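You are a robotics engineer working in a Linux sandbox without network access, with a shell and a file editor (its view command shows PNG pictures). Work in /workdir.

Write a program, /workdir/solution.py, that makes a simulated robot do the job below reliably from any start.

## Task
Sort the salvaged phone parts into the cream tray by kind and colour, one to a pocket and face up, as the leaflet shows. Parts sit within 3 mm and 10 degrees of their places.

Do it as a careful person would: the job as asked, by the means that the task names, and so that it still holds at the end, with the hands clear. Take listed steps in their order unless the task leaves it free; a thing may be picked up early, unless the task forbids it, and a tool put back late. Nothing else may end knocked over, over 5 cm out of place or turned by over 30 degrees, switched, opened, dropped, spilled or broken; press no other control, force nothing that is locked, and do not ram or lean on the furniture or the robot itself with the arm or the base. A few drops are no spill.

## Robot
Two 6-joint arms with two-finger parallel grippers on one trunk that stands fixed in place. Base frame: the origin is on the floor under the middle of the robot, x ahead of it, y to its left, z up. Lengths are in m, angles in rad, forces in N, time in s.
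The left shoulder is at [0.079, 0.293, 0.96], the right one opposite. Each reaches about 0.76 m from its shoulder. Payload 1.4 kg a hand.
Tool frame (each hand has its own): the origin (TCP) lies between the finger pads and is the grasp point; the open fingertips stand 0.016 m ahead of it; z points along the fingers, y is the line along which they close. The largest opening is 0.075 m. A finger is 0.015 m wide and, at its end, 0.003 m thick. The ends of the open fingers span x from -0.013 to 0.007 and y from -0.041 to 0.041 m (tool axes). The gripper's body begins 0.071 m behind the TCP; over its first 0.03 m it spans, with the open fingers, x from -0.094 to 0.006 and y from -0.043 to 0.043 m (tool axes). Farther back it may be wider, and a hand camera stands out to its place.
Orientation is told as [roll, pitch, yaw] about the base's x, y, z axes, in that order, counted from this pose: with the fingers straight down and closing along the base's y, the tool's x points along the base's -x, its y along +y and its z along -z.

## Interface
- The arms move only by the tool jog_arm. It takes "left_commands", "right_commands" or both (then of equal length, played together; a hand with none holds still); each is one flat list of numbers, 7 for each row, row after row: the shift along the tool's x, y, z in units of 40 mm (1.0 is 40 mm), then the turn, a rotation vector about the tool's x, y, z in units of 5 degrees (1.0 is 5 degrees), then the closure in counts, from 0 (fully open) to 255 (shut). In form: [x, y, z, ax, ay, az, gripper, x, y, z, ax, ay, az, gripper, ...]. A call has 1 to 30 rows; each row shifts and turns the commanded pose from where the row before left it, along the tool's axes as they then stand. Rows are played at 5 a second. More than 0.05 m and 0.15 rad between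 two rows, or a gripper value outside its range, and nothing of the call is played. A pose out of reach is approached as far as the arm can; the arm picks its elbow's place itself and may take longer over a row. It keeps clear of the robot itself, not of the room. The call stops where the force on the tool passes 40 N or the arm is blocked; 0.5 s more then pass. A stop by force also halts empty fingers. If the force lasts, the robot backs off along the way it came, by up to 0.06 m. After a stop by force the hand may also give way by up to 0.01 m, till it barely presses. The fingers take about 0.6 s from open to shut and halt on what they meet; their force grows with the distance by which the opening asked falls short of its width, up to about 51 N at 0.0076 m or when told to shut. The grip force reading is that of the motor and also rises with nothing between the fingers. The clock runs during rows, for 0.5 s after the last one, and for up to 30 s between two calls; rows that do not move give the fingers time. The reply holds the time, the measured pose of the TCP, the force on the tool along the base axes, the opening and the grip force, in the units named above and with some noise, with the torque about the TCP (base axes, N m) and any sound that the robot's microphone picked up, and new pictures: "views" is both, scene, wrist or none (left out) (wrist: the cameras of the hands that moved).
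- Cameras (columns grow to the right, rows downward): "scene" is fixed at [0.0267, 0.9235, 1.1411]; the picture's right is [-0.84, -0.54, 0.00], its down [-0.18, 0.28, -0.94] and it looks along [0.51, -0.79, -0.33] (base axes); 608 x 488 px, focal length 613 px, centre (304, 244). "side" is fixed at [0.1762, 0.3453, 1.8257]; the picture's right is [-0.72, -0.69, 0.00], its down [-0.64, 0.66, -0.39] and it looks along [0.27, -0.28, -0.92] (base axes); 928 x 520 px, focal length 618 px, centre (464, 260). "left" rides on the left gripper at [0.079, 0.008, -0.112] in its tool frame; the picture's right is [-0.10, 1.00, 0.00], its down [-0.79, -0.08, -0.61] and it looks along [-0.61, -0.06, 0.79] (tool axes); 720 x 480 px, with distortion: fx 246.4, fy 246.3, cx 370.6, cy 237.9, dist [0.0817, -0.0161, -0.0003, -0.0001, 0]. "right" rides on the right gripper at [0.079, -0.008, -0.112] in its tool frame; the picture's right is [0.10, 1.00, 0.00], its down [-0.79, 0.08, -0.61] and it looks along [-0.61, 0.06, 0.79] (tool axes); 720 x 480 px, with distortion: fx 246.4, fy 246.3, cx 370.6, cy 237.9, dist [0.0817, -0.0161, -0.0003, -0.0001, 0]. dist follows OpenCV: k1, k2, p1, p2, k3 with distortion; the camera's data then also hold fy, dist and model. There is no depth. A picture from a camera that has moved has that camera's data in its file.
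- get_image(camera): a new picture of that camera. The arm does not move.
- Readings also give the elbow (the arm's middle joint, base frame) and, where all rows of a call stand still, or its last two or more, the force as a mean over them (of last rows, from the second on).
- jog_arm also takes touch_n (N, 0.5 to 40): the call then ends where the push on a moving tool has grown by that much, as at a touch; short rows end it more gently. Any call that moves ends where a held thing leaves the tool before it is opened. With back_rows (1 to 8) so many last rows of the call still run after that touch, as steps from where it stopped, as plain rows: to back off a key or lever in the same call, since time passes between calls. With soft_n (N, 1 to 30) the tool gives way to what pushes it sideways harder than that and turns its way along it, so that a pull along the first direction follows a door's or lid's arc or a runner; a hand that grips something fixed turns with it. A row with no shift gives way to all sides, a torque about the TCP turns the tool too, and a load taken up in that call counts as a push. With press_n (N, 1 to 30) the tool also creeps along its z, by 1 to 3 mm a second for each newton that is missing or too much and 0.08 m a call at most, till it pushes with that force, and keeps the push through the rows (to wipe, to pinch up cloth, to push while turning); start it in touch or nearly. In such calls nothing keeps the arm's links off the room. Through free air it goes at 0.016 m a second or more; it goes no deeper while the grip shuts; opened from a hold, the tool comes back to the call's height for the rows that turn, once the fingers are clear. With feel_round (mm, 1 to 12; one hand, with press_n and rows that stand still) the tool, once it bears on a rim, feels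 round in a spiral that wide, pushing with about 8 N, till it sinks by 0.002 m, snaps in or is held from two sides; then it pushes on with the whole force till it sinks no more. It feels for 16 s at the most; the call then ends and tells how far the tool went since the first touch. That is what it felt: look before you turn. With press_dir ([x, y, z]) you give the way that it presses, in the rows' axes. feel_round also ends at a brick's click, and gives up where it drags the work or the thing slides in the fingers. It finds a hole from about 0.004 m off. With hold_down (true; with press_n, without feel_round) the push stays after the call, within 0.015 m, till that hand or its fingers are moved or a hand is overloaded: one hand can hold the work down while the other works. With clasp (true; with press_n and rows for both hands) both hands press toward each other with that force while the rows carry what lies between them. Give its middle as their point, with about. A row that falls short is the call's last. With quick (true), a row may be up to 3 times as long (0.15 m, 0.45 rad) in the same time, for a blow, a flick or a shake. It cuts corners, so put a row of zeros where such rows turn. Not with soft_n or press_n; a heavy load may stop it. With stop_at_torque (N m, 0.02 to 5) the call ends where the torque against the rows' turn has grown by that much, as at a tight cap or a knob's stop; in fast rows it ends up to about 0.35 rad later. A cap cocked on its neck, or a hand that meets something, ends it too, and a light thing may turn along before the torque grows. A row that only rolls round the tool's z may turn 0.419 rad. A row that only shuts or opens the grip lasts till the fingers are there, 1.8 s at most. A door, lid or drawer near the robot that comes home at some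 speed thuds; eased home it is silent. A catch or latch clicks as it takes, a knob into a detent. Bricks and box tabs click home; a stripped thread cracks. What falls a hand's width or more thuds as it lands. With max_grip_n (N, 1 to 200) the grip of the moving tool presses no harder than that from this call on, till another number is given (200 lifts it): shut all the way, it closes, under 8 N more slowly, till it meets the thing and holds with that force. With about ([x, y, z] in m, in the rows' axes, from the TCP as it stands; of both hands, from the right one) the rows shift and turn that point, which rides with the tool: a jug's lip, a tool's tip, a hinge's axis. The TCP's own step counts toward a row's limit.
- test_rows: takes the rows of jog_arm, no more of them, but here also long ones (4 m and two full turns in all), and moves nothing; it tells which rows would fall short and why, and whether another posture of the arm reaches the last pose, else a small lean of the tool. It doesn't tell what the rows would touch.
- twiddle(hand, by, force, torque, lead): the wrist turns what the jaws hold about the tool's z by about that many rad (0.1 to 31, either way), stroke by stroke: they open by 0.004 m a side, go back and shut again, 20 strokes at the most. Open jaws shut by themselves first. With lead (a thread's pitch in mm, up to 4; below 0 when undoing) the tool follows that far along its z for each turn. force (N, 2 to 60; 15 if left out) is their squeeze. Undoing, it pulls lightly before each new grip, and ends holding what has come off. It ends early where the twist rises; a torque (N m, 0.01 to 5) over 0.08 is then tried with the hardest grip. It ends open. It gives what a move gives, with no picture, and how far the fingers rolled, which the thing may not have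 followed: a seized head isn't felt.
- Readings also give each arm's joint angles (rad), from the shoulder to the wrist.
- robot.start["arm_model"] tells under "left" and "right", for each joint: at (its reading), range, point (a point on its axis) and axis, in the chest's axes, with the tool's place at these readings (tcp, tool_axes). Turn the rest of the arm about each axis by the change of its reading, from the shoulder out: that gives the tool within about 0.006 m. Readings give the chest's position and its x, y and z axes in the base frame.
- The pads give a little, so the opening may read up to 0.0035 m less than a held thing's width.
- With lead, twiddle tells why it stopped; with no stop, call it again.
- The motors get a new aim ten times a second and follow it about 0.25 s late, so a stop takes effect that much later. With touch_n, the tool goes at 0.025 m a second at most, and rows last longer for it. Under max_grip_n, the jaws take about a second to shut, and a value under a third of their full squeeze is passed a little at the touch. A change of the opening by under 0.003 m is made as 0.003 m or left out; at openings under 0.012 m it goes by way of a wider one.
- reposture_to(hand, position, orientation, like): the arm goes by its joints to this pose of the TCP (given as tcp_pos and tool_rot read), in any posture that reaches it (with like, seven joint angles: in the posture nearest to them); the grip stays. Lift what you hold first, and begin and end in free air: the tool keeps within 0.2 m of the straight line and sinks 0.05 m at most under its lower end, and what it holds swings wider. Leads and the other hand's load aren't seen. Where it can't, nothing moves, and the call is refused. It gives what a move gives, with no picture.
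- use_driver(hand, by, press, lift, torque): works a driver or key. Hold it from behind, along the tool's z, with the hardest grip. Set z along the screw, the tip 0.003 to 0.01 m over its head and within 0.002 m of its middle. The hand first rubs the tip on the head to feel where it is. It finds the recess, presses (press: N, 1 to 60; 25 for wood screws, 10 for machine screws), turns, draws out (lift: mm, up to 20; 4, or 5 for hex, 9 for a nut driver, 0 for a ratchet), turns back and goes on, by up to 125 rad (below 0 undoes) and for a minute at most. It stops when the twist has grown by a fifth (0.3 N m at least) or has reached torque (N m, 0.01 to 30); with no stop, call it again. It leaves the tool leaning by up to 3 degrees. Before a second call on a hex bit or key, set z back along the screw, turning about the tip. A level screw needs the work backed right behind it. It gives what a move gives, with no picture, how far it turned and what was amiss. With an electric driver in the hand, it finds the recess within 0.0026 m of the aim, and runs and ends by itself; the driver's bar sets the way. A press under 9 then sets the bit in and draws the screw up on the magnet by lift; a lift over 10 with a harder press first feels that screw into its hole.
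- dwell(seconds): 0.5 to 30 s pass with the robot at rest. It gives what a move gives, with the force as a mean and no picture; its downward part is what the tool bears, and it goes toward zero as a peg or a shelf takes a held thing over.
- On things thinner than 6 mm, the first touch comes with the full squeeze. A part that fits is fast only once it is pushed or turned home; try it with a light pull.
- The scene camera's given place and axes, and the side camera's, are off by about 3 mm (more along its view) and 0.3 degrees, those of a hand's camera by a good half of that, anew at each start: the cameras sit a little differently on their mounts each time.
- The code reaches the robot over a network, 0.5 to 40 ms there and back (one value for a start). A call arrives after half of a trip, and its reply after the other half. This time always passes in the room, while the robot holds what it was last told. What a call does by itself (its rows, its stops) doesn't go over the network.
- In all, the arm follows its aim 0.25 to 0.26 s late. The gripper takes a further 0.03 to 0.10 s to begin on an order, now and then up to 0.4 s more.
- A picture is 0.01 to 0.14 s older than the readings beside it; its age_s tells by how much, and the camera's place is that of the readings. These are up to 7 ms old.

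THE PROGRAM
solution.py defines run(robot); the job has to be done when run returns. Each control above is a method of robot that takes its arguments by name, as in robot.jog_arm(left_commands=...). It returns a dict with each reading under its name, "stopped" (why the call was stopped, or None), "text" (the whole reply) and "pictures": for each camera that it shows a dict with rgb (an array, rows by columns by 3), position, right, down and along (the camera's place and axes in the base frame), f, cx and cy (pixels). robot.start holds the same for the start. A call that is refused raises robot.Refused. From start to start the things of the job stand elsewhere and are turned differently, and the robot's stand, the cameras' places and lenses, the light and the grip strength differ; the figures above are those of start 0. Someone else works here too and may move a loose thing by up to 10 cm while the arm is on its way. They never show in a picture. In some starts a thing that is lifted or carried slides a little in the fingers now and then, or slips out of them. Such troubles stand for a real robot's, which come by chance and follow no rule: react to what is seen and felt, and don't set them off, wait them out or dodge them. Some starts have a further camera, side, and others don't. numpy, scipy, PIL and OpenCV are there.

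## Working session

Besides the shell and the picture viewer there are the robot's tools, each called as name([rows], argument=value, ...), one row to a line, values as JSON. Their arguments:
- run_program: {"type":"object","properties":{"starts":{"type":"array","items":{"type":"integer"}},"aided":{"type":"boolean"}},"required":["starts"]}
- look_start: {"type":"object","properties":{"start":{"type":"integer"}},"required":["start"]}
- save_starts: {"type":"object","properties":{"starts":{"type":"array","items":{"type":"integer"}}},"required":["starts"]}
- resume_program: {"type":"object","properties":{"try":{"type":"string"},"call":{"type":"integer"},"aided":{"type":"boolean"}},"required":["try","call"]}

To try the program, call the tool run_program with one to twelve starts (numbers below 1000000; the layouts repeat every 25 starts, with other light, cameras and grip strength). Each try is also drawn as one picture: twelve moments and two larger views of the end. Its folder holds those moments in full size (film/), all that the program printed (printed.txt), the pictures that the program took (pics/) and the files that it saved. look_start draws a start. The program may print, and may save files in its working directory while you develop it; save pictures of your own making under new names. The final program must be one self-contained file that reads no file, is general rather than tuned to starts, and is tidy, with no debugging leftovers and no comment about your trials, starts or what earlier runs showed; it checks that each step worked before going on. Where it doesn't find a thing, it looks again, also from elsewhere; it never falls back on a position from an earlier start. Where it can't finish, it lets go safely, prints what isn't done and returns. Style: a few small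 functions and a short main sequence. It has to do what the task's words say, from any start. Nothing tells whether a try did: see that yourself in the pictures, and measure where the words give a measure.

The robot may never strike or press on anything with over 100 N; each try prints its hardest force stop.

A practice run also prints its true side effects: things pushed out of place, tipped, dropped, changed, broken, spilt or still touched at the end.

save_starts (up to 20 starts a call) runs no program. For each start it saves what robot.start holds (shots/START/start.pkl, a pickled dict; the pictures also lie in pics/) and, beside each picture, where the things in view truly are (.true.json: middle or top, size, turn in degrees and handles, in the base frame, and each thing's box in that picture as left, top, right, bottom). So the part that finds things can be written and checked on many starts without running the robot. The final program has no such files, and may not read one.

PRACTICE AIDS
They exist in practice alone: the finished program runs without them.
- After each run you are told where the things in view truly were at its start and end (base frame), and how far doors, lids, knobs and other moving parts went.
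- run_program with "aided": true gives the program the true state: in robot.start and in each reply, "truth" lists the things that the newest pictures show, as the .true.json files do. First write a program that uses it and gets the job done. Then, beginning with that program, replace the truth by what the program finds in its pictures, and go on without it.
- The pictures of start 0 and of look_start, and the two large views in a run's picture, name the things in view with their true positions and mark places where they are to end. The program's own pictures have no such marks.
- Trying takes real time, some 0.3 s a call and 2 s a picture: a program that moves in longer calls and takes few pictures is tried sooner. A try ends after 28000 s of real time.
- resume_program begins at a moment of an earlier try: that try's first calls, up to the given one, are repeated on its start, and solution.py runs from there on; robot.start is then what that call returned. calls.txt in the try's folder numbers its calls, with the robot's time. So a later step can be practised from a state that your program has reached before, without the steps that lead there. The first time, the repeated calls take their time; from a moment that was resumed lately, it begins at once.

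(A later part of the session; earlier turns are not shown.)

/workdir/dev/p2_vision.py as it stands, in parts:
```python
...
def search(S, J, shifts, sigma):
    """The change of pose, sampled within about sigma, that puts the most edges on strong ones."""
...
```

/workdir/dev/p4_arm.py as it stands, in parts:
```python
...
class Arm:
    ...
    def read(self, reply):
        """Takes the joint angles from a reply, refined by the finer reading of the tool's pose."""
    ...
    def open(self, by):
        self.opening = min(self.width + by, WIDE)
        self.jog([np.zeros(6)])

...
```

```bash
cd /workdir/runs; python - <<'E'
import glob,re,numpy as np
num=lambda s:[float(x) for x in re.findall(r'-?\d+\.?\d*',s)]
for d in sorted(glob.glob('052*')):
    L=open(d+'/notes.txt').read().split('\n');last={}
    for l in L:
        if 'PLAN' in l: last={'lean':re.search(r"\('(\w)\w+', (-?\d+)",l)}
        if 'locate module' in l: last.setdefault('loc',[]).append(re.search(r'share (\S+).* z (\S+) tilt (\S+)',l).groups())
        if 'shut' in l: last['shut']=num(l)[-1]
        if 'in hand' in l: last['hand']=num(l)[1:]
        if 'RELEASE module' in l: last['rel']=num(l)[1:4]
        if 'LIES module' in l and 'rel' in last:
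            h=last['hand'];print(d[-3:],*last['lean'].groups(),'z',last['loc'][-2][1],'tip',last['shut'],'hand',h[0],h[2],h[4],h[6],'wide',h[7:11],'rel',last['rel'],'lies',num(l)[1:4],'NOT'*('NOT' in l))
E
```

```text
161 l 8 z -7.1 tip -2.9 hand 0.0 0.3 28.3 0.6 wide [0.4, 0.6, 108.5, 0.69] rel [0.1, -0.2, 4.3] lies [1.0, -0.0, 0.3] NOT
161 l 8 z 0.0 tip 4.4 hand 0.4 0.6 34.4 0.54 wide [0.6, 1.5, 163.6, 0.69] rel [0.2, -0.2, 1.9] lies [0.1, -0.5, -0.1] 
161 l 8 z -7.4 tip -2.7 hand 0.3 0.6 -13.2 0.63 wide [-0.4, 1.8, -25.4, 0.64] rel [-0.4, 0.6, 2.3] lies [1.0, 0.9, -0.2] 
161 l 0 z -7.4 tip -5.2 hand 0.4 0.6 21.5 0.49 wide [-0.2, 1.8, 49.7, 0.54] rel [-0.6, -0.1, 3.8] lies [-0.8, -0.1, -0.2] 
161 l 8 z -7.2 tip -2.6 hand 0.4 0.5 -31.1 0.58 wide [-0.7, 1.5, -125.3, 0.64] rel [-0.7, -0.3, 1.4] lies [-3.3, 0.4, 1.3] NOT
161 l 8 z 1.3 tip 2.6 hand -0.0 0.2 -25.0 0.6 wide [-1.3, 1.8, -64.8, 0.64] rel [0.0, -0.6, 5.1] lies [0.1, -0.9, -0.1] 
161 l 8 z 0.3 tip 3.0 hand 0.4 0.4 -0.7 0.47 wide [-0.1, 2.8, 146.6, 0.64] rel [-0.3, 0.5, 1.3] lies [0.5, 0.3, 0.1] 
170 l 16 z -6.8 tip -4.9 hand 1.1 0.5 -13.6 0.58 wide [2.1, -1.9, -63.8, 0.59] rel [-0.5, 0.3, 4.2] lies [-0.0, -0.4, -0.0] 
170 l 22 z -6.8 tip -5.4 hand 0.3 0.2 -5.9 0.58 wide [1.6, -1.9, 0.1, 0.53] rel [-0.4, 0.3, 3.9] lies [-0.3, 0.1, 0.1] 
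170 l 16 z -3.8 tip -4.9 hand -0.2 -0.3 -2.2 0.59 wide [1.2, -2.6, 11.8, 0.6] rel [-0.6, -0.3, 3.2] lies [-0.6, -0.6, 0.4] 
170 l 16 z -6.7 tip -6.4 hand -1.1 -0.8 2.0 0.5 wide [0.3, -4.2, -58.3, 0.61] rel [-1.0, 0.2, 5.5] lies [0.0, 0.2, 0.1] 
170 l 16 z -6.7 tip -4.1 hand 1.5 0.7 -10.9 0.59 wide [2.3, -0.6, -2.8, 0.61] rel [0.7, 0.1, 2.5] lies [1.2, -1.1, -0.1] 
171 l 8 z -7.0 tip -6.6 hand 0.0 0.1 -24.0 0.64 wide [-0.8, 1.1, -68.3, 0.67] rel [-0.2, -0.3, 3.6] lies [-0.7, -0.5, 0.0] 
171 l 8 z -6.8 tip -3.5 hand 2.8 1.6 -23.5 0.69 wide [2.5, 2.1, -41.4, 0.7] rel [0.1, -0.4, 2.1] lies [-0.9, 0.4, 0.3] 
171 l 16 z -2.8 tip -0.0 hand 2.6 1.4 -16.3 0.6 wide [2.6, 0.7, -75.8, 0.62] rel [0.4, -0.5, 3.3] lies [-0.2, -0.6, 0.1] 
171 r 27 z -4.1 tip -0.8 hand -2.2 -1.1 15.3 0.44 wide [-4.2, 2.0, -44.4, 0.49] rel [-1.0, 0.3, 5.1] lies [0.1, 4.6, 1.6] NOT
171 l 8 z -7.1 tip -3.8 hand -0.2 -0.1 -11.9 0.64 wide [-0.6, 0.4, -29.3, 0.65] rel [-0.1, 1.2, 1.9] lies [-0.1, -0.6, 0.0] 
172 l 22 z -5.1 tip -5.1 hand -2.2 -1.6 -13.9 0.52 wide [-1.5, -2.8, -16.1, 0.54] rel [-0.3, -0.6, 6.3] lies [0.6, 0.1, 3.5] NOT
172 l 22 z 1.6 tip 4.1 hand 0.1 -0.2 5.0 0.6 wide [1.4, -2.3, 11.0, 0.62] rel [0.0, -0.9, 2.7] lies [1.3, -0.8, -0.1] 
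172 l 22 z -6.8 tip -5.2 hand 0.9 0.4 0.3 0.59 wide [2.3, -1.9, 12.4, 0.6] rel [0.3, 0.1, 1.8] lies [0.9, -0.6, -0.2] 
172 l 8 z -6.8 tip -2.0 hand 2.6 1.6 -30.0 0.67 wide [2.1, 2.4, -33.5, 0.69] rel [0.4, -0.4, 1.6] lies [-0.3, -0.2, 0.0] 
172 l 16 z -6.8 tip -3.7 hand 0.9 0.3 -16.9 0.57 wide [1.1, -0.9, -68.9, 0.56] rel [0.2, 0.7, 2.0] lies [-0.1, 0.6, -0.1] 
305 l 8 z -4.0 tip -2.1 hand 0.7 0.5 -20.0 0.62 wide [0.5, 0.4, -68.1, 0.61] rel [-0.2, -0.0, 2.3] lies [1.3, 0.0, -0.3] 
305 l 16 z -7.2 tip -5.0 hand 0.1 0.2 -43.8 0.68 wide [-0.5, 0.8, -80.6, 0.71] rel [-0.3, 0.0, 4.0] lies [0.5, 0.5, -0.2] 
305 l 22 z -4.1 tip -0.2 hand 0.8 0.7 3.8 0.59 wide [0.0, 2.1, 2.4, 0.64] rel [0.4, 0.0, 4.9] lies [4.1, -0.3, 1.4] NOT
305 l 8 z 1.3 tip 4.7 hand 0.4 0.4 11.8 0.62 wide [-0.1, 1.4, 17.9, 0.62] rel [-0.2, 0.7, 2.4] lies [1.4, -0.0, -0.5] 
305 l 27 z -4.1 tip -1.3 hand -0.2 -0.0 4.1 0.65 wide [-0.7, 0.9, -6.5, 0.65] rel [0.4, -0.3, 3.7] lies [1.1, -1.2, -0.0] 
312 l 8 z -3.7 tip -0.8 hand 1.5 0.9 -30.3 0.63 wide [1.4, 0.9, -56.1, 0.63] rel [0.9, -0.2, 2.6] lies [-0.5, 0.2, 0.1] 
312 l -27 z -6.6 tip 0.7 hand -0.7 -0.7 6.1 0.67 wide [-0.5, -1.1, -5.5, 0.68] rel [0.6, 0.4, 4.2] lies [0.6, 0.8, -0.0] NOT
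312 l 0 z -7.0 tip -5.7 hand -1.1 -0.6 24.3 0.46 wide [-0.6, -1.2, 50.7, 0.46] rel [0.3, -0.4, 3.9] lies [-0.0, -0.0, 0.1] 
312 l 8 z -6.8 tip -4.1 hand 0.5 -0.2 -4.2 0.56 wide [1.7, -2.5, -18.4, 0.56] rel [-0.2, -0.1, 2.5] lies [-1.0, -0.2, 0.2] 
317 l 16 z -7.0 tip -4.5 hand -0.6 -0.3 -2.4 0.68 wide [-1.0, 0.2, -6.6, 0.67] rel [-0.5, 0.4, 2.9] lies [-0.1, 0.7, -0.2] 
317 l 22 z -3.9 tip -1.7 hand 1.4 0.5 -26.3 0.66 wide [2.2, -1.0, -25.1, 0.68] rel [-0.9, -0.3, 3.5] lies [0.2, -0.1, -0.2] 
317 l 16 z -3.9 tip -3.1 hand 0.3 0.0 -22.9 0.64 wide [0.2, -0.2, -58.1, 0.66] rel [-0.4, -0.3, 4.1] lies [-0.0, -0.2, -0.2] 
317 r 16 z -3.9 tip -3.3 hand -2.0 -1.2 -5.8 0.56 wide [-3.5, 0.3, -71.8, 0.64] rel [0.6, -0.1, 4.1] lies [1.0, 0.8, 0.0] 
322 l 22 z -5.6 tip -3.8 hand -1.1 -0.7 -37.8 0.63 wide [-1.8, 0.3, -55.9, 0.66] rel [-0.0, 0.0, 7.2] lies [-2.3, -0.6, 0.9] NOT
322 l 16 z -0.2 tip 3.1 hand 0.2 0.5 23.8 0.51 wide [1.4, 0.1, 185.8, 0.68] rel [-0.7, 0.0, 1.4] lies [-2.9, 0.2, 1.0] NOT
322 l 16 z -7.0 tip -3.4 hand 1.0 0.4 -25.7 0.58 wide [1.2, 0.1, -33.7, 0.59] rel [-0.1, -0.8, 3.1] lies [-0.2, 0.6, -0.0] 
322 l 8 z -7.1 tip -4.3 hand 0.8 0.4 -11.0 0.34 wide [0.2, 2.7, 81.9, 0.37] rel [-0.7, 0.1, 3.3] lies [-1.0, -0.7, -0.0] 
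322 l 16 z -6.9 tip -5.5 hand 1.0 0.6 -20.6 0.48 wide [-0.7, 2.1, -174.3, 0.6] rel [0.2, 0.1, 2.4] lies [-0.4, 0.3, -0.0] 
322 l 8 z -7.2 tip -6.0 hand -0.9 -0.5 -3.3 0.42 wide [-1.4, -0.2, -69.8, 0.45] rel [0.5, -0.5, 5.6] lies [-0.9, -1.1, -0.1] 
333 l 16 z -6.8 tip -5.7 hand 0.1 -0.4 -59.1 0.66 wide [0.4, -1.2, -93.5, 0.7] rel [0.2, 0.9, 3.5] lies [0.0, -0.2, 0.2] 
333 l 16 z -6.7 tip -4.2 hand 0.2 -0.2 -31.4 0.64 wide [1.0, -1.6, -41.1, 0.69] rel [-0.4, 0.3, 2.2] lies [0.1, -0.2, 0.1] 
333 l 8 z -6.8 tip -3.3 hand -0.1 -0.0 -19.8 0.6 wide [-0.1, -0.1, -36.0, 0.61] rel [-0.9, 0.1, 2.8] lies [0.6, -0.7, 0.1] 
333 l 8 z -6.8 tip -2.3 hand -0.1 0.3 -30.4 0.59 wide [-1.4, 1.5, -126.7, 0.67] rel [0.1, -0.5, 2.5] lies [0.5, 0.3, 0.1] 
336 l 8 z -7.1 tip -3.8 hand 0.2 0.2 11.0 0.5 wide [1.2, 1.1, 259.8, 0.74] rel [0.8, -0.2, 3.6] lies [-2.7, 0.2, 1.3] NOT
336 l 0 z -7.5 tip -4.7 hand 1.1 0.4 3.4 0.59 wide [1.5, -0.2, 17.2, 0.61] rel [0.2, 0.1, 2.8] lies [-2.9, -1.3, 1.7] NOT
336 l 0 z -7.4 tip -5.1 hand 0.9 0.6 9.5 0.44 wide [1.3, 0.4, 75.3, 0.48] rel [0.6, -0.3, 3.2] lies [-0.4, -0.7, -0.2] 
336 l 22 z -7.1 tip -5.7 hand 0.6 0.3 -12.4 0.65 wide [0.5, 0.2, -33.3, 0.67] rel [0.7, 0.0, 4.5] lies [0.7, 1.0, 0.1] 
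336 l 8 z -7.3 tip -3.7 hand 0.7 0.4 -9.8 0.52 wide [0.3, 1.1, -34.0, 0.53] rel [0.2, 0.0, 1.9] lies [-0.6, -0.3, -0.1] 
354 l 8 z -7.2 tip -5.0 hand -0.5 -0.3 -17.7 0.54 wide [-1.8, 1.4, -56.9, 0.59] rel [0.1, 0.5, 4.3] lies [-0.5, 0.0, 0.2] 
354 l 16 z -4.1 tip -2.9 hand -0.5 -0.4 -25.2 0.62 wide [-0.3, -0.8, -39.8, 0.67] rel [0.0, 0.7, 4.4] lies [-0.4, 0.8, 0.0] 
354 l 0 z -6.7 tip -4.5 hand 0.1 0.4 5.5 0.46 wide [-0.7, 1.7, 2.5, 0.49] rel [-0.1, -0.5, 1.7] lies [0.4, 0.4, -0.0] 
354 l 0 z 1.4 tip 4.5 hand 0.0 0.2 -23.3 0.54 wide [-1.2, 1.7, -66.9, 0.59] rel [0.4, -0.3, 4.9] lies [-0.6, -0.4, -0.1] 
```

```bash
cd /workdir/dev; ls; wc -l p*.py log.py; ls ../ ; ls bak
```

```text
F016left.pkl
F016right.pkl
F018left.pkl
F018right.pkl
S18.pkl
__pycache__
a.pkl
a1.py
a2.py
a3.py
a4.py
a5.py
a6.py
a7.py
all.py
allviews.pkl
allviews2.pkl
b.pkl
b1.py
b2.py
b3.py
b4.py
bak
build.sh
c.pkl
c1.py
c10.py
c11.py
c12.py
c13.py
c14.py
c15.py
c2.py
c3.py
c4.py
c5.py
c6.py
c7.py
c8.py
c9.py
core.py
core_old.py
corner.py
d0.txt
d1.py
d1.txt
d10.py
d11.py
d12.py
d13.py
d2.py
d3.py
d4.py
d5.py
d6.py
d7.py
d8.py
d9.py
det29.pkl
det35.pkl
det39.pkl
det43.pkl
det45.pkl
det47.pkl
drop.py
e.py
e1.py
e2.py
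e3.py
e4.py
e5.py
e6.py
e7.py
e8.py
ed.py
edge.py
f1.py
f2.py
f3.py
f4.py
f5.py
f6.py
f7.py
fits.pkl
flip.py
g1.py
g29.png
g35.png
g39.png
g43.png
g45.png
g47.png
geo.py
h1.py
holders.pkl
hues.pkl
jarm.py
k1.py
k10.py
k11.py
k12.py
k2.py
k3.py
k4.py
k5.py
k6.py
k7.py
k8.py
k9.py
kin.py
l1.py
l10.py
l11.py
l12.py
l13.py
l14.py
l15.py
l16.py
l2.py
l3.py
l4.py
l5.py
l6.py
l7.py
l8.py
l9.py
leaf.png
lib.py
log.py
m1.png
m2.png
m20.py
m21.py
m22.py
m23.py
m24.py
m25.py
m5.png
m6.png
mask_left.png
mask_right.png
mkres.py
mods.pkl
mods2.pkl
mont.py
n1.py
n2.py
n3.py
n4.py
n5.py
n6.py
nt.sh
o1.txt
o2.txt
p1_geometry.py
p2_vision.py
p3_tray.py
p4_arm.py
p5_scene.py
p6_plan.py
p7_moves.py
q1.py
q10.py
q11.py
q12.py
q13.py
q14.py
q15.py
q2.py
q20.py
q21.py
q22.py
q23.py
q24.py
q25.py
q26.py
q27.py
q28.py
q29.py
q3.py
q30.py
q31.py
q32.py
q33.py
q34.py
q35.py
q36.py
q37.py
q38.py
q39.py
q4.py
q40.py
q41.py
q42.py
q43.py
q44.py
q5.py
q6.py
q7.py
q8.py
q9.py
r1.py
r2.py
r3.py
r4.py
r5.py
r6.py
r7.py
r8.py
replay.py
rot.py
s1.py
s10.py
s11.py
s12.py
s13.py
s2.py
s3.py
s4.pkl
s4.py
s5.py
s6.py
s7.py
s8.py
s9.py
sm.sh
st.py
sub.py
t1.py
t10.py
t11.py
t12.py
t13.py
t2.py
t3.py
t4.py
t5.py
t6.py
t7.py
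t8.py
t9.py
trayviews.pkl
truth.py
x_fric.py
x_ik.py
x_main.py
x_reach.py
x_survey.py
xarm.py
  265 p1_geometry.py
  348 p2_vision.py
   65 p3_tray.py
  259 p4_arm.py
  171 p5_scene.py
  144 p6_plan.py
  443 p7_moves.py
  137 log.py
 1832 total
__pycache__
dev
pics
runs
shots
solution.py
start0
log.py
p1_geometry.py
p2_vision.py
p3_tray.py
p4_arm.py
p5_scene.py
p6_plan.py
p7_moves.py
v10
v11
v12
v12b
v13
v13pre
v14
v15
v16
v17
v18
v19
v6
v7
v8
v9
x_main.py
```

```bash
cd /workdir/dev; cat p5_scene.py p7_moves.py
```

```text
# ---------------------------------------------------------------- what is known of the table

SURE, CLEAR = 0.25, 0.45  # degrees of trust in a sighting


def in_work_area(T):
    """Whether a place is near enough to the tray, and short of the leaflet with its pictures of parts."""
    x, y = T[:2, 3]
    return abs(y) < 0.5 and (x < 0.24 or abs(y) > 0.25)


class Scene:
    """The tray, the mats and the parts, as last seen."""

    def __init__(self):
        self.tray, self.pockets = np.eye(4), [replace(pocket) for pocket in POCKETS]
        self.parts, self.dropped, self.examined, self.mats, self.surveys = [], [], [], {}, 0
        self.draw_ground()

    def draw_ground(self):
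        """Maps the height of the table, the mats and the tray."""
        self.ground = np.full(MAP, TABLE, np.float32)
        layers = [(poly, T, z) for T in self.mats.values()
                  for poly, z in ((MAT, MAT_TOP), (RIBS[0], RIB_TOP), (RIBS[1], RIB_TOP))]
        layers += [(poly, self.tray, z) for poly, z in TERRACES] + [(poly, self.tray, 0.008) for poly in DIVIDERS]
        for pocket in self.pockets:
            x, y = np.array(pocket.kind.size[:2]) / 2
            layers += [(rect(-x - d, x + d, -y - d, y + d), pocket.T, z) for d, z in ((3, WALL), (1, 0))]
            layers += [] if pocket.kind.tall else [(rect(-x - 4, x + 4, -7, 7), pocket.T, 0)]  # gaps for the fingers
        for poly, T, z in layers:
            paint(self.ground, poly, T, z)

    def height(self, p):
        return self.ground[cells(p)]

    def in_tray(self, T):
        return (abs((inv(self.tray) @ T)[:2, 3]) < RIM.max(0) * MM).all()

    def was_examined(self, part):
        return any(gap(part.T, T) < 0.03 for T in self.examined)

    def move_tray(self, T):
        for thing in self.pockets + [part for part in self.parts if self.in_tray(part.T)]:
            thing.T = T @ inv(self.tray) @ thing.T
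        self.tray = T
        self.draw_ground()

    def locate(self, part, view, spread):
        in_pocket = any(gap(part.T, pocket.T) < 0.008 for pocket in self.pockets if part.like(pocket))
        enough = 0 if part.kind.tumbled else 0.5 if in_pocket else 0.7 if part.kind is MODULE else 0.55
        return locate(part, view, self.ground, spread, enough)

    def seated_unknown(self, view):
        """Parts that seem to lie in pockets that were taken for empty, as find_parts gives them."""
        pockets = [pocket for pocket in self.pockets if not self.filling(pocket) and view.shows_well(pocket)]
        shares = [fit(pocket.edges, pocket.T, [view], RESTING, (5, 3, 2, 1.5))[1] for pocket in pockets]
        return [(replace(pocket, trust=share ** 2), share) for pocket, share in zip(pockets, shares) if share > 0.5]

    def hiding(self, part):
        """The known parts of which this may be another sighting. A missing part, well seen, may lie on a seated one."""
        loose, apart = self.loose(), 0.004 if part.trust > CLEAR else 0.031
        stray = self.lost(part) and part.trust > (CLEAR if part.colour == 'black' else SURE)
        return [other for other in self.parts if other.hides(part)
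                and (not stray or other in loose or other.like(part) and gap(other.T, part.T) < apart)]

    def sightings(self, view):
        """What a picture seems to show. Once the table has been seen, the missing sorts are looked for harder."""
        lost = {str(pocket): pocket for pocket in POCKETS if self.surveys and self.lost(pocket)}.values()
        yield from self.seated_unknown(view) + find_parts(view, self.ground, {sort.kind.name for sort in lost})
        loose = self.loose()
        known = [(part.outline(1), raised(part.T, part.kind.face * MM))
                 for part in self.parts if part.trust > CLEAR or part not in loose]
        known += [(pocket.kind.mark[:, :2] / MM * 1.2, pocket.T) for pocket in self.pockets]
        for sort in lost:
            yield from find_strays(view, self.ground, sort, known) if not sort.kind.tall else ()

    def confirm(self, part, score, view):
        """Fits a sighting closely, and tells whether it holds."""
        if not in_work_area(part.T) or any(other.trust >= part.trust for other in self.hiding(part)):
            return False
        part.T, share = self.locate(part, view, 0.001)
        part.colour, part.trust = colour_of(part.kind, part.T, view), share * max(score, share)
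        least = CLEAR if part.kind in (BOARD_BACK, BEZEL_BACK) else SURE if self.was_examined(part) else 0.15
        return part.colour and view.shows_well(part) and part.trust > least

    def notice(self, views):
        """Adds the parts that these pictures show."""
        for view in views:
            for part, score in self.sightings(view):
                if self.confirm(part, score, view) and borne_out(part, views):
                    self.parts.append(part)
            self.weed()

    def weed(self):
        """Of two parts in one place the better stays, and of each sort only the best count as sure."""
        for part in sorted(self.forget(lambda part: True), key=lambda part: -part.trust):
            if not self.hiding(part):
                part.trust = part.trust if self.missing(part) else min(part.trust, SURE)
                self.parts.append(part)

    def forget(self, which):
        gone = list(filter(which, self.loose()))
        self.parts = [part for part in self.parts if part not in gone]
        return gone

    def heights(self, without):
        """The ground with the other parts on it."""
        heights = self.ground.copy()
        for part in self.parts:
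            if part is not without and part.trust > SURE:
                top = apply(part.T, part.layer(part.kind.size[2]))
                np.maximum.at(heights, cells(top), top[:, 2].astype(np.float32))
        return heights

    def rooms(self, T):
        """How far beside a part the fingers may come down. In the tray they must not get outside a pocket's walls."""
        return (0.002,) if self.in_tray(T) else (0.005, 0.003)

    def under_rim(self, part):
        return part.T[2, 3] < TABLE + 0.003 and self.height(apply(part.T, part.layer(0, 1))).max() > 0.009

    def way_out(self, part):
        """A short level shift that takes a part away from the higher things round it, if there are any."""
        near = part.layer(0, 8) @ part.T[:3, :3].T
        higher = np.maximum(self.heights(part)[cells(near + part.T[:3, 3])] - part.T[2, 3] - 0.002, 0)
        return -0.012 * unit(higher @ near * [1, 1, 0])

    def filling(self, pocket):
        """The part that lies rightly in this pocket, or None."""
        return next((part for part in self.parts if part.trust > SURE and part.fills(pocket)), None)

    def missing(self, part):
        """How many parts of this sort are not known for sure."""
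        return sum(map(part.like, POCKETS)) - sum(other.like(part) and other.trust > SURE for other in self.parts)

    def was_dropped(self, part):
        return any(map(part.like, self.dropped))

    def lost(self, part):
        """Whether a part of this sort is missing, or has not been seen clearly since it was dropped."""
        return self.missing(part) or self.was_dropped(part) and any(
            other.like(part) and SURE < other.trust < CLEAR for other in self.loose())

    def loose(self):
        seated = [self.filling(pocket) for pocket in self.pockets]
        return [part for part in self.parts if part not in seated]

    def in_the_way(self, part, pocket):
        """A loose part that lies on this part or its pocket, or close beside them and higher."""
        return next((other for other in self.loose() if other is not part and other.trust > SURE and (
            other.touches(pocket, 6) or other.touches(part, 6) and other.top > part.top + 0.0015)), None)

    def cover(self):
        """A module on or beside a rib, where it might lie on another part."""
        modules = [part for part in self.loose() if part.kind.tall and part.trust > SURE and not self.in_tray(part.T)
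                   and np.isclose(self.height(apply(part.T, part.layer(0, 12))), RIB_TOP).any()]
        return max(modules, key=lambda part: part.T[2, 3], default=None)

    def landmarks(self):
        """The edges by which the tray is recognised: of the labels, or of the parts that cover them."""
        pairs = [(self.filling(pocket), pocket) for pocket in self.pockets]
        return np.vstack([placed(part.T, part.edges[::3]) if part else placed(pocket.T, pocket.kind.mark)
                          for part, pocket in pairs])

    def dark_patches(self):
        """The outlines of the labels and parts in the pockets, in the tray's frame."""
        shapes = [pocket.kind.tinted if self.filling(pocket) else pocket.kind.mark[:, :2] / MM
                  for pocket in self.pockets]
        return [shape + pocket.T[:2, 3] / MM for shape, pocket in zip(shapes, POCKETS)]


# ---------------------------------------------------------------- looking

def rise(arm):
    """Lifts the hand clear of the things on the table."""
    if (hovering(arm.T) - arm.T)[2, 3] < 0.008:
        return True
    if arm.joints(hovering(arm.T)) is None:
        return arm.step(np.array([0, -0.07, 0.02, 0, 0, 0]))
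    return arm.go(hovering(arm.T))


def travel(arm, H):
    return rise(arm) and arm.go(hovering(H), 0.006)


def park(arm):
    if not arm.parked:
        rise(arm)
        arm.parked = arm.go(hand(arm.base + [0.3, 0.45 * arm.sign, 0.86]), 0.03)


def take_turn(arms, arm):
    """Gets the other arm out of the way."""
    for other in arms:
        if other is not arm:
            park(other)
    arm.parked = False


def observe(arm, scene):
    """A picture, placed by the tray if that is in sight. What the arm's errors can't explain is a shift of the tray."""
    view = arm.look()
    seen, share, H = arm.sight(view, scene.landmarks())
    if share is not None and share < FOUND and view.T[2, 3] > 0.07:
        T = refind_tray(view, scene.tray, scene.dark_patches(), scene.landmarks())
        if T is not None:
            seen, share, H = arm.sight(view.from_pose(scene.tray @ inv(T) @ view.T), scene.landmarks())
    if share is not None and share > FOUND:
        shift = flattened(arm.reckoned(view)) @ inv(flattened(seen))
        slight = gap(shift @ scene.tray, scene.tray) < 0.012 and abs(heading(shift)) < 0.03
        if not (arm.learn(view, seen, H) or slight and arm.learn(view, seen, H, DRIFT)):
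            scene.move_tray(shift @ scene.tray)
            seen = shift @ seen
        arm.adopt(view, seen, H)
        view.tray = scene.tray
    return view


def track(part, view, scene, *spreads):
    """Updates a part's pose from a close picture. False if it isn't there. Glare may hide its colour, not change it."""
    for spread in spreads:
        T, share = scene.locate(part, view, spread)
        colour = colour_of(part.kind, T, view)
        least = {MODULE: 0.42 if colour else 0.58, BEZEL_BACK: 0.22}.get(part.kind, 0.38)
        if share > least and colour in (part.colour, 'black', None):
            part.T, part.trust = T, share * 0.8
            return True
    return False


def calibrate(arm):
    """Finds the tray with this arm's camera, and so where the hand truly is and what its pictures need."""
    for x, y, z in ((0.42, 0.05 + 0.08 * arm.sign, 0.93), (0.40, 0.05, 0.86),
                    (0.36, 0.1 * arm.sign, 0.9), (0.46, 0.14 * arm.sign, 0.9)):
        arm.go(hand(arm.base + [x, y, z], 0, 0.15), 0.02)
        view = arm.look()
        T = find_tray(view) if arm.find_fingers(view) else None
        if T is not None:
            view.T = inv(T) @ view.T
            seen, share, H = arm.sight(view, MARKS)
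            if share and share > FOUND and arm.learn(view, seen, H):
                arm.corrections = white_balance(view), sharpening(view)
                return True
    return False


def look_down(arm, scene, spots, yaw=0, height=0.06, slant=0):
    """Pictures from over these spots on the table, with the hand leaning by about slant."""
    views = []
    for x, y in spots:
        poses = [hovering(hand([max(x, arm.base[0] + 0.26), y, height], yaw, lean)) for lean in LEANS[LEANS >= 0]]
        H = min(poses, key=lambda H: arm.strain(H) + (1 + 4 * slant) * abs(norm(H[:2, 2]) - slant))
        if arm.strain(H) < np.inf and rise(arm):
            arm.opening = WIDE
            views += [observe(arm, scene)] if arm.go(H, 0.012) else []
    return views


def look_around(arms, scene, T, yaws, slant=0):
    """Close pictures of a place from several sides, taken as they are asked for."""
    arm = arms[int(T[1, 3] < -0.04)]
    take_turn(arms, arm)
    for yaw in yaws:
        yield from look_down(arm, scene, [T[:2, 3]], yaw, 0.04 - 0.02 * slant, slant)


def examine(arms, scene, T):
    """Learns anew what lies at a place, and gives the pictures."""
    scene.forget(lambda part: gap(part.T, T) < 0.03)
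    scene.examined.append(T)
    views = list(look_around(arms, scene, T, (0, 0.7, -0.7)))
    scene.notice(views)
    return views


def check_face(arms, scene, part):
    """A holder that may have been dropped lies face down unless a slanting picture shows its recess."""
    if part.kind is HOLDER and scene.was_dropped(part):
        views = look_around(arms, scene, part.T, (0, 0.8, -0.8, 1.5, -1.5), 0.55)
        if not any(shows_recess(view, part) for view in views):
            part.kind, part.trust = HOLDER_BACK, 1


def survey(arm, scene):
    """Looks over this arm's half of the table, each time from other places, for its mat and the parts."""
    shift, yaw = ((0, 0), (0.025, 0.6), (-0.025, -0.6))[scene.surveys % 3]
    rows = enumerate((0.03, 0.2, 0.36) if arm.sign > 0 else (-0.09, -0.26, -0.42))
    spots = [(x, y + shift) for k, y in rows
             for x in np.linspace(-0.17 - shift, 0.63 + arm.base[0] if k else 0.04, 4 if k else 3)[::(-1) ** k]]
    views = look_down(arm, scene, spots, yaw)
    mat = find_mat(views)
    if mat is not None:
        scene.mats[arm.side] = mat
        scene.draw_ground()
    scene.notice(views)


def search_table(arms, scene):
    """Finds all loose parts anew."""
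    scene.forget(lambda part: True)
    for arm in sorted(arms, key=lambda arm: arm.parked):
        take_turn(arms, arm)
        survey(arm, scene)
    scene.surveys += 1


def sits_well(scene, pocket, views):
    """Whether the nearest pictures of a pocket, taken together, show its part down on the floor."""
    views = [view for view in views if view.tray is scene.tray and view.shows_well(pocket)]
    views = sorted(views, key=lambda view: gap(view.T, pocket.T))[:4]
    if len(views) < 2:
        return False
    tilts = 0.09 * np.r_[np.eye(3)[:2], -np.eye(3)[:2]]
    starts = [pocket.T] + [pocket.T @ pose([0, 0, WALL / 2], turn(tilt)) for tilt in tilts]
    T, share, _ = max((fit(pocket.edges, T, views, LYING, (5, 3, 2, 1.5)) for T in starts), key=lambda f: f[1])
    highest = 0.0015 if pocket.kind is HOLDER else 0.001  # a holder looks a little higher than it is
    return share > 0.47 and replace(pocket, T=flattened(T)).fills(pocket) and T[2, 3] < highest


def check_tray(arms, scene):
    """Looks at the seated parts again, closely if in doubt, and marks those that don't sit well."""
    views = []
    for arm in sorted(arms, key=lambda arm: arm.parked):
        take_turn(arms, arm)
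        rows = (0.11, 0.02) if arm.sign > 0 else (-0.1,)
        spots = [apply(scene.tray, np.array([x, y, 0]))[:2] for y in rows for x in (-0.07, 0.04)]
        views += look_down(arm, scene, spots)
    verdicts = [(pocket, sits_well(scene, pocket, views)) for pocket in scene.pockets if scene.filling(pocket)]
    for pocket, well in verdicts:
        if not well:
            scene.parts.remove(scene.filling(pocket))
            well = sits_well(scene, pocket, views + examine(arms, scene, pocket.T))
        for part in [part for part in scene.parts if part.like(pocket) and gap(part.T, pocket.T) < 0.008]:
            part.perched = not well
            check_face(arms, scene, part)


# ---------------------------------------------------------------- moving parts

class Failed(Exception):
    """A step of a move did not work."""


def need(condition, trouble):
    if not condition:
        raise Failed(trouble)


def holding(grip):
    return grip.arm.opening == 0 and abs(grip.arm.width - grip.width + 0.001) < 0.003


def in_hand(part, grip, view, guess):
    """The held part's pose in the tool's frame. It is looked for farther off if it seems to have slid."""
    view, fits = view.from_pose(grip.arm.mount), []
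    for spread in (1, 4):
        sigma = np.array([0.001, 0.0005 / spread, 0.001, 0.015, 0.04, 0.015]) * spread
        fits.append(fit(part.edges, guess, [view], sigma, (5 * spread, 5, 3, 2, 1.5)))
    held, share, _ = fits[int(fits[1][1] > max(0.5, fits[0][1] + 0.08))]
    need(share > 0.22, 'it is not seen in the hand')
    return held


def squared(held):
    """A part's pose in the tool's frame after the fingers have centred it and turned it square to their pads."""
    side = max((held[:3, i] * s for i in (0, 1) for s in (1, -1)), key=lambda axis: axis[1])
    return pose(held[:3, 3] * [1, 0, 1], turn(np.cross(side, [0, 1, 0])) @ held[:3, :3])


def levelling(arm, H, held):
    """The hand's axes near H that bring a part which has pivoted between the pads as near level as the arm allows."""
    tilt = np.cross((H @ held)[:3, 2], [0, 0, 1]) @ H[:3, 1]
    poses = [H @ pose(TIP) @ pose(np.zeros(3), turn([0, share * tilt, 0])) @ pose(-TIP)
             for share in (1, 0.7, 0.4) if abs(tilt) > 0.15]
    return next((T for T in poses if arm.strain(T) < np.inf), H)[:3, :3]


def find_under_hand(scene, part, grip, H):
    """Takes the hand over the pose H and finds the part in its picture."""
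    need(travel(grip.arm, H), 'the hand did not get there')
    need(track(part, observe(grip.arm, scene), scene, 0.004, 0.008), 'it is not there')


def straddle(scene, part, grip, room):
    """Lowers the open fingers on both sides of a part, with a last look on the way."""
    arm = grip.arm
    for close in (False, True):
        if close and unit(apply(arm.T, CAMERA) - part.T[:3, 3]) @ part.T[:3, 2] > 0.45:
            track(part, observe(arm, scene), scene, 0.002)
        error = part.T[2, 3] - scene.height(part.T[:3, 3])
        if abs(error) < 0.004 and part.T[2, 2] > 0.997 and not scene.in_tray(part.T):
            part.T, arm.fix = raised(part.T, -error), raised(arm.fix, -error)
        _, H, lift, _ = grip.around(part.T, scene.heights(part), [room])
        above, within = (0.003 * (lift > 0), 0.0003 + room / 4) if close else (0.01, 0.003)
        need(arm.settle(raised(H, lift + above), within, 0.001 + above / 5), 'the hand did not settle')
    for _ in range(3 * (lift > 0)):
        arm.go(raised(H, lift - 0.002 * (not part.kind.tall)), tries=1)
        if arm.miss(H)[2] + lift > -0.001:
            break


def pick(scene, part, grip):
    """Lifts a part and gives its pose in the hand."""
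    arm = grip.arm
    _, H, _, room = grip.around(part.T, scene.heights(part), scene.rooms(part.T))
    arm.opening = grip.span + 2 * room
    find_under_hand(scene, part, grip, H)
    need(part in scene.loose() or scene.was_examined(part), 'it is in its pocket after all')
    straddle(scene, part, grip, room)
    held = squared(inv(arm.T) @ part.T)
    arm.shut()
    need(holding(grip), 'the fingers missed it')
    part.trust, part.perched = 0, False
    if scene.under_rim(part):
        need(arm.go(pose(scene.way_out(part)) @ raised(arm.T, 0.002)), 'it slipped')
    need(rise(arm), 'it slipped')
    return held


def hemmed_in(scene, part, grip):
    """Whether a module lies so close to higher things that the fingers can't get down beside it."""
    if not part.kind.tall or not scene.way_out(part).any():
        return False
    return grip.around(part.T, scene.heights(part), scene.rooms(part.T))[0] > HEMMED_IN


def draw_out(scene, part, grip):
    """Draws a module that the fingers can't get round toward open ground, their shut tips resting lightly on it."""
    arm, shift = grip.arm, scene.way_out(part)
    arm.opening = grip.width + 0.01
    find_under_hand(scene, part, grip, grip.on(part.T))
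    H = pose(-shift / 6) @ raised(grip.on(part.T), (part.kind.size[2] - part.kind.tips[0]) * MM)
    arm.shut()
    need(arm.settle(raised(H, 0.004), 0.001, 0.002), 'the hand did not settle')
    for share in np.arange(0, 3.1, 0.5):
        if gap(arm.T, H) < norm(shift):
            arm.go(pose(share * shift) @ raised(H, -0.0025), tries=1)
    rise(arm)
    arm.open(grip.width + 0.01)
    part.T = pose(shift / 2) @ part.T
    need(track(part, observe(arm, scene), scene, 0.004, 0.008), 'it is not where it was drawn')


def bring_over(scene, part, grip, goal):
    """Carries the held part over its goal, and gives a picture that shows the goal is still there."""
    arm, exact = grip.arm, goal in scene.pockets
    for higher in (0, 0.02, 0.04):
        H = raised(hovering(grip.on(goal.T)), higher)
        need(travel(arm, H) and holding(grip), 'it did not get there')
        view = observe(arm, scene)
        if not exact:
            need(any(gap(T, goal.T) < MM for T in free_rests(scene.heights(part))), 'its place has been taken')
        if not exact or view.tray is not None and gap(grip.on(goal.T), H) < 0.01:
            return view
    raise Failed('the tray is not seen')


def lower(scene, part, grip, held, goal, R):
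    """Brings the held part as low over its goal as the fingers can, with the hand's axes at R."""
    arm, exact, settled = grip.arm, goal in scene.pockets, True
    for attempt in range(6):
        above, within = 0.005 * (attempt == 0), 0.0009 + 0.0001 * attempt if exact else 0.005
        H = pose(goal.T[:3, 3] - R @ held[:3, 3], R)
        heights = np.maximum(scene.heights(part), WALL if exact else TABLE)
        lowest = apply(H @ held, np.c_[part.outline() * MM, np.zeros(24)])[:, 2].min() - goal.T[2, 3]
        H = raised(H, max(0.0025 - grip.headroom(heights, H, 0.004), 0.002 - lowest))
        if norm(arm.miss(H)[:2]) < within and abs(arm.miss(H)[2]) < (0.002 if exact else 0.003):
            return
        need(settled, 'the hand did not settle')
        settled = arm.settle(raised(H, above), 0.6 * within + above / 5, 0.0012 + above / 5)
        need(holding(grip), 'it slipped')
        if exact:
            observe(arm, scene)
    raise Failed('the hand did not settle')


def place(scene, part, grip, held, goal):
    """Sets the held part down at its goal, allowing for how it sits in the hand, and looks how it lies."""
    arm = grip.arm
    held = in_hand(part, grip, bring_over(scene, part, grip, goal), held)
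    R = levelling(arm, grip.on(goal.T), held)
    if R[:, 2] @ arm.T[:3, 2] < 0.995:
        need(travel(arm, pose(goal.T[:3, 3] - R @ held[:3, 3], R)), 'it did not get there')
    lower(scene, part, grip, held, goal, R)
    let_go(scene, part, arm, held)
    need(track(part, observe(arm, scene), scene, 0.004), 'it is not where it was put')


def let_go(scene, part, arm, held):
    part.T = flattened(arm.T @ held, scene.height((arm.T @ held)[:3, 3]))
    arm.open(0.007)
    rise(arm)


def put_down(scene, part, grip):
    """Lets go of what the hand holds as low as it can, at a free place if it can get to one."""
    arm, heights = grip.arm, scene.heights(part)
    poses = [grip.on(T @ level([0, 0, 0], yaw)) for T in free_rests(heights) for yaw in np.radians(range(0, 360, 30))]
    H = min(poses, default=arm.T,
            key=lambda H: arm.strain(hovering(H)) - 200 * grip.headroom(heights, H, 0.003) + 2 * gap(H, np.eye(4)))
    if arm.strain(hovering(H)) < np.inf and travel(arm, H):
        observe(arm, scene)
    arm.settle(raised(arm.T, 0.003 - grip.headroom(heights, arm.T, 0.003)), 0.005, 0.002)
    let_go(scene, part, arm, inv(grip.on(np.eye(4))))


def give_up(scene, part, grip):
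    """Frees the hand after a mishap, and notes its pose so that the next try goes another way."""
    arm = grip.arm
    arm.mishaps.append(arm.T)
    if arm.opening == 0:
        arm.shut()
        if part.trust == 0 and arm.width > 0.005:
            put_down(scene, part, grip)
        else:
            part.T = flattened(arm.T @ pose(TIP))
            arm.open(0.007)


# ---------------------------------------------------------------- the job

def carry(arms, scene, part, pocket):
    """Takes a part one move toward its pocket, or aside. After a mishap it lets go and finds out where things are."""
    check_face(arms, scene, part)
    first, last, goal = plan(arms, scene, part, pocket if part.T[2, 2] > 0.95 and not part.perched else None)
    origin = part.T
    try:
        need(first, 'no grip reaches it')
        take_turn(arms, first.arm)
        if hemmed_in(scene, part, first):
            draw_out(scene, part, first)
        elif part.kind.tumbled and goal is pocket:
            pick(scene, part, first)
            put_down(scene, part, last)
            find_again(arms, scene, part)
        else:
            place(scene, part, last, pick(scene, part, first), goal)
    except Failed as trouble:
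        print(f'Trouble with a {part}: {trouble}.')
        if first:
            give_up(scene, part, last)
        find_again(arms, scene, part)
    if not pocket and gap(part.T, origin) > 0.01:
        examine(arms, scene, origin)


def find_again(arms, scene, part):
    """Looks for a part where it was last, and failing that on the whole table."""
    if part in scene.loose():
        scene.parts.remove(part)
        scene.dropped.append(part)
        missing = scene.missing(part)
        examine(arms, scene, part.T)
        if scene.missing(part) >= max(missing, 1):
            search_table(arms, scene)


def fill(arms, scene, pocket):
    """Gets a part into this pocket, clearing the way for it and searching the table once if need be."""
    part, searched = None, False
    for _ in range(10):
        if scene.filling(pocket):
            return
        if part not in scene.loose():
            alike = [part for part in scene.loose() if part.like(pocket)]
            part = min(alike, key=lambda part: gap(part.T, pocket.T) - 20 * min(part.trust, 0.33), default=None)
        if part and part.trust <= SURE:
            examine(arms, scene, part.T)
        elif other := scene.in_the_way(part, pocket) if part else pocket.kind is not MODULE and scene.cover():
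            carry(arms, scene, other, None)
        elif part:
            on_another = part.touches(pocket, 0) and scene.missing(part) and scene.was_dropped(part)
            carry(arms, scene, part, None if on_another else pocket)
        elif not searched:
            search_table(arms, scene)
            searched = True


def get_bearings(arms, scene):
    """Has each arm find the tray and look over its half of the table. False if the tray is not found."""
    for arm in arms:
        take_turn(arms, arm)
        if not calibrate(arm):
            return False
        survey(arm, scene)
    scene.surveys += 1
    return True


def sort_parts(arms, scene):
    """Fills the pockets and checks them, again if need be. Gives the names of the parts that are still wanting."""
    for _ in range(5):
        for pocket in scene.pockets:
            fill(arms, scene, pocket)
        check_tray(arms, scene)
        wanting = [str(pocket) for pocket in scene.pockets if not scene.filling(pocket)]
        if not wanting:
            break
    return wanting


def run(robot):
    scene, arms = Scene(), [Arm(robot, side) for side in ('left', 'right')]
    if not get_bearings(arms, scene):
        print('Not done: the tray was not found, so no part was sorted.')
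    elif wanting := sort_parts(arms, scene):
        print(f'Not done: no {", ".join(wanting)} in its pocket.')
    else:
        print('All parts are in their pockets.')
    for arm in arms:
        park(arm)
```

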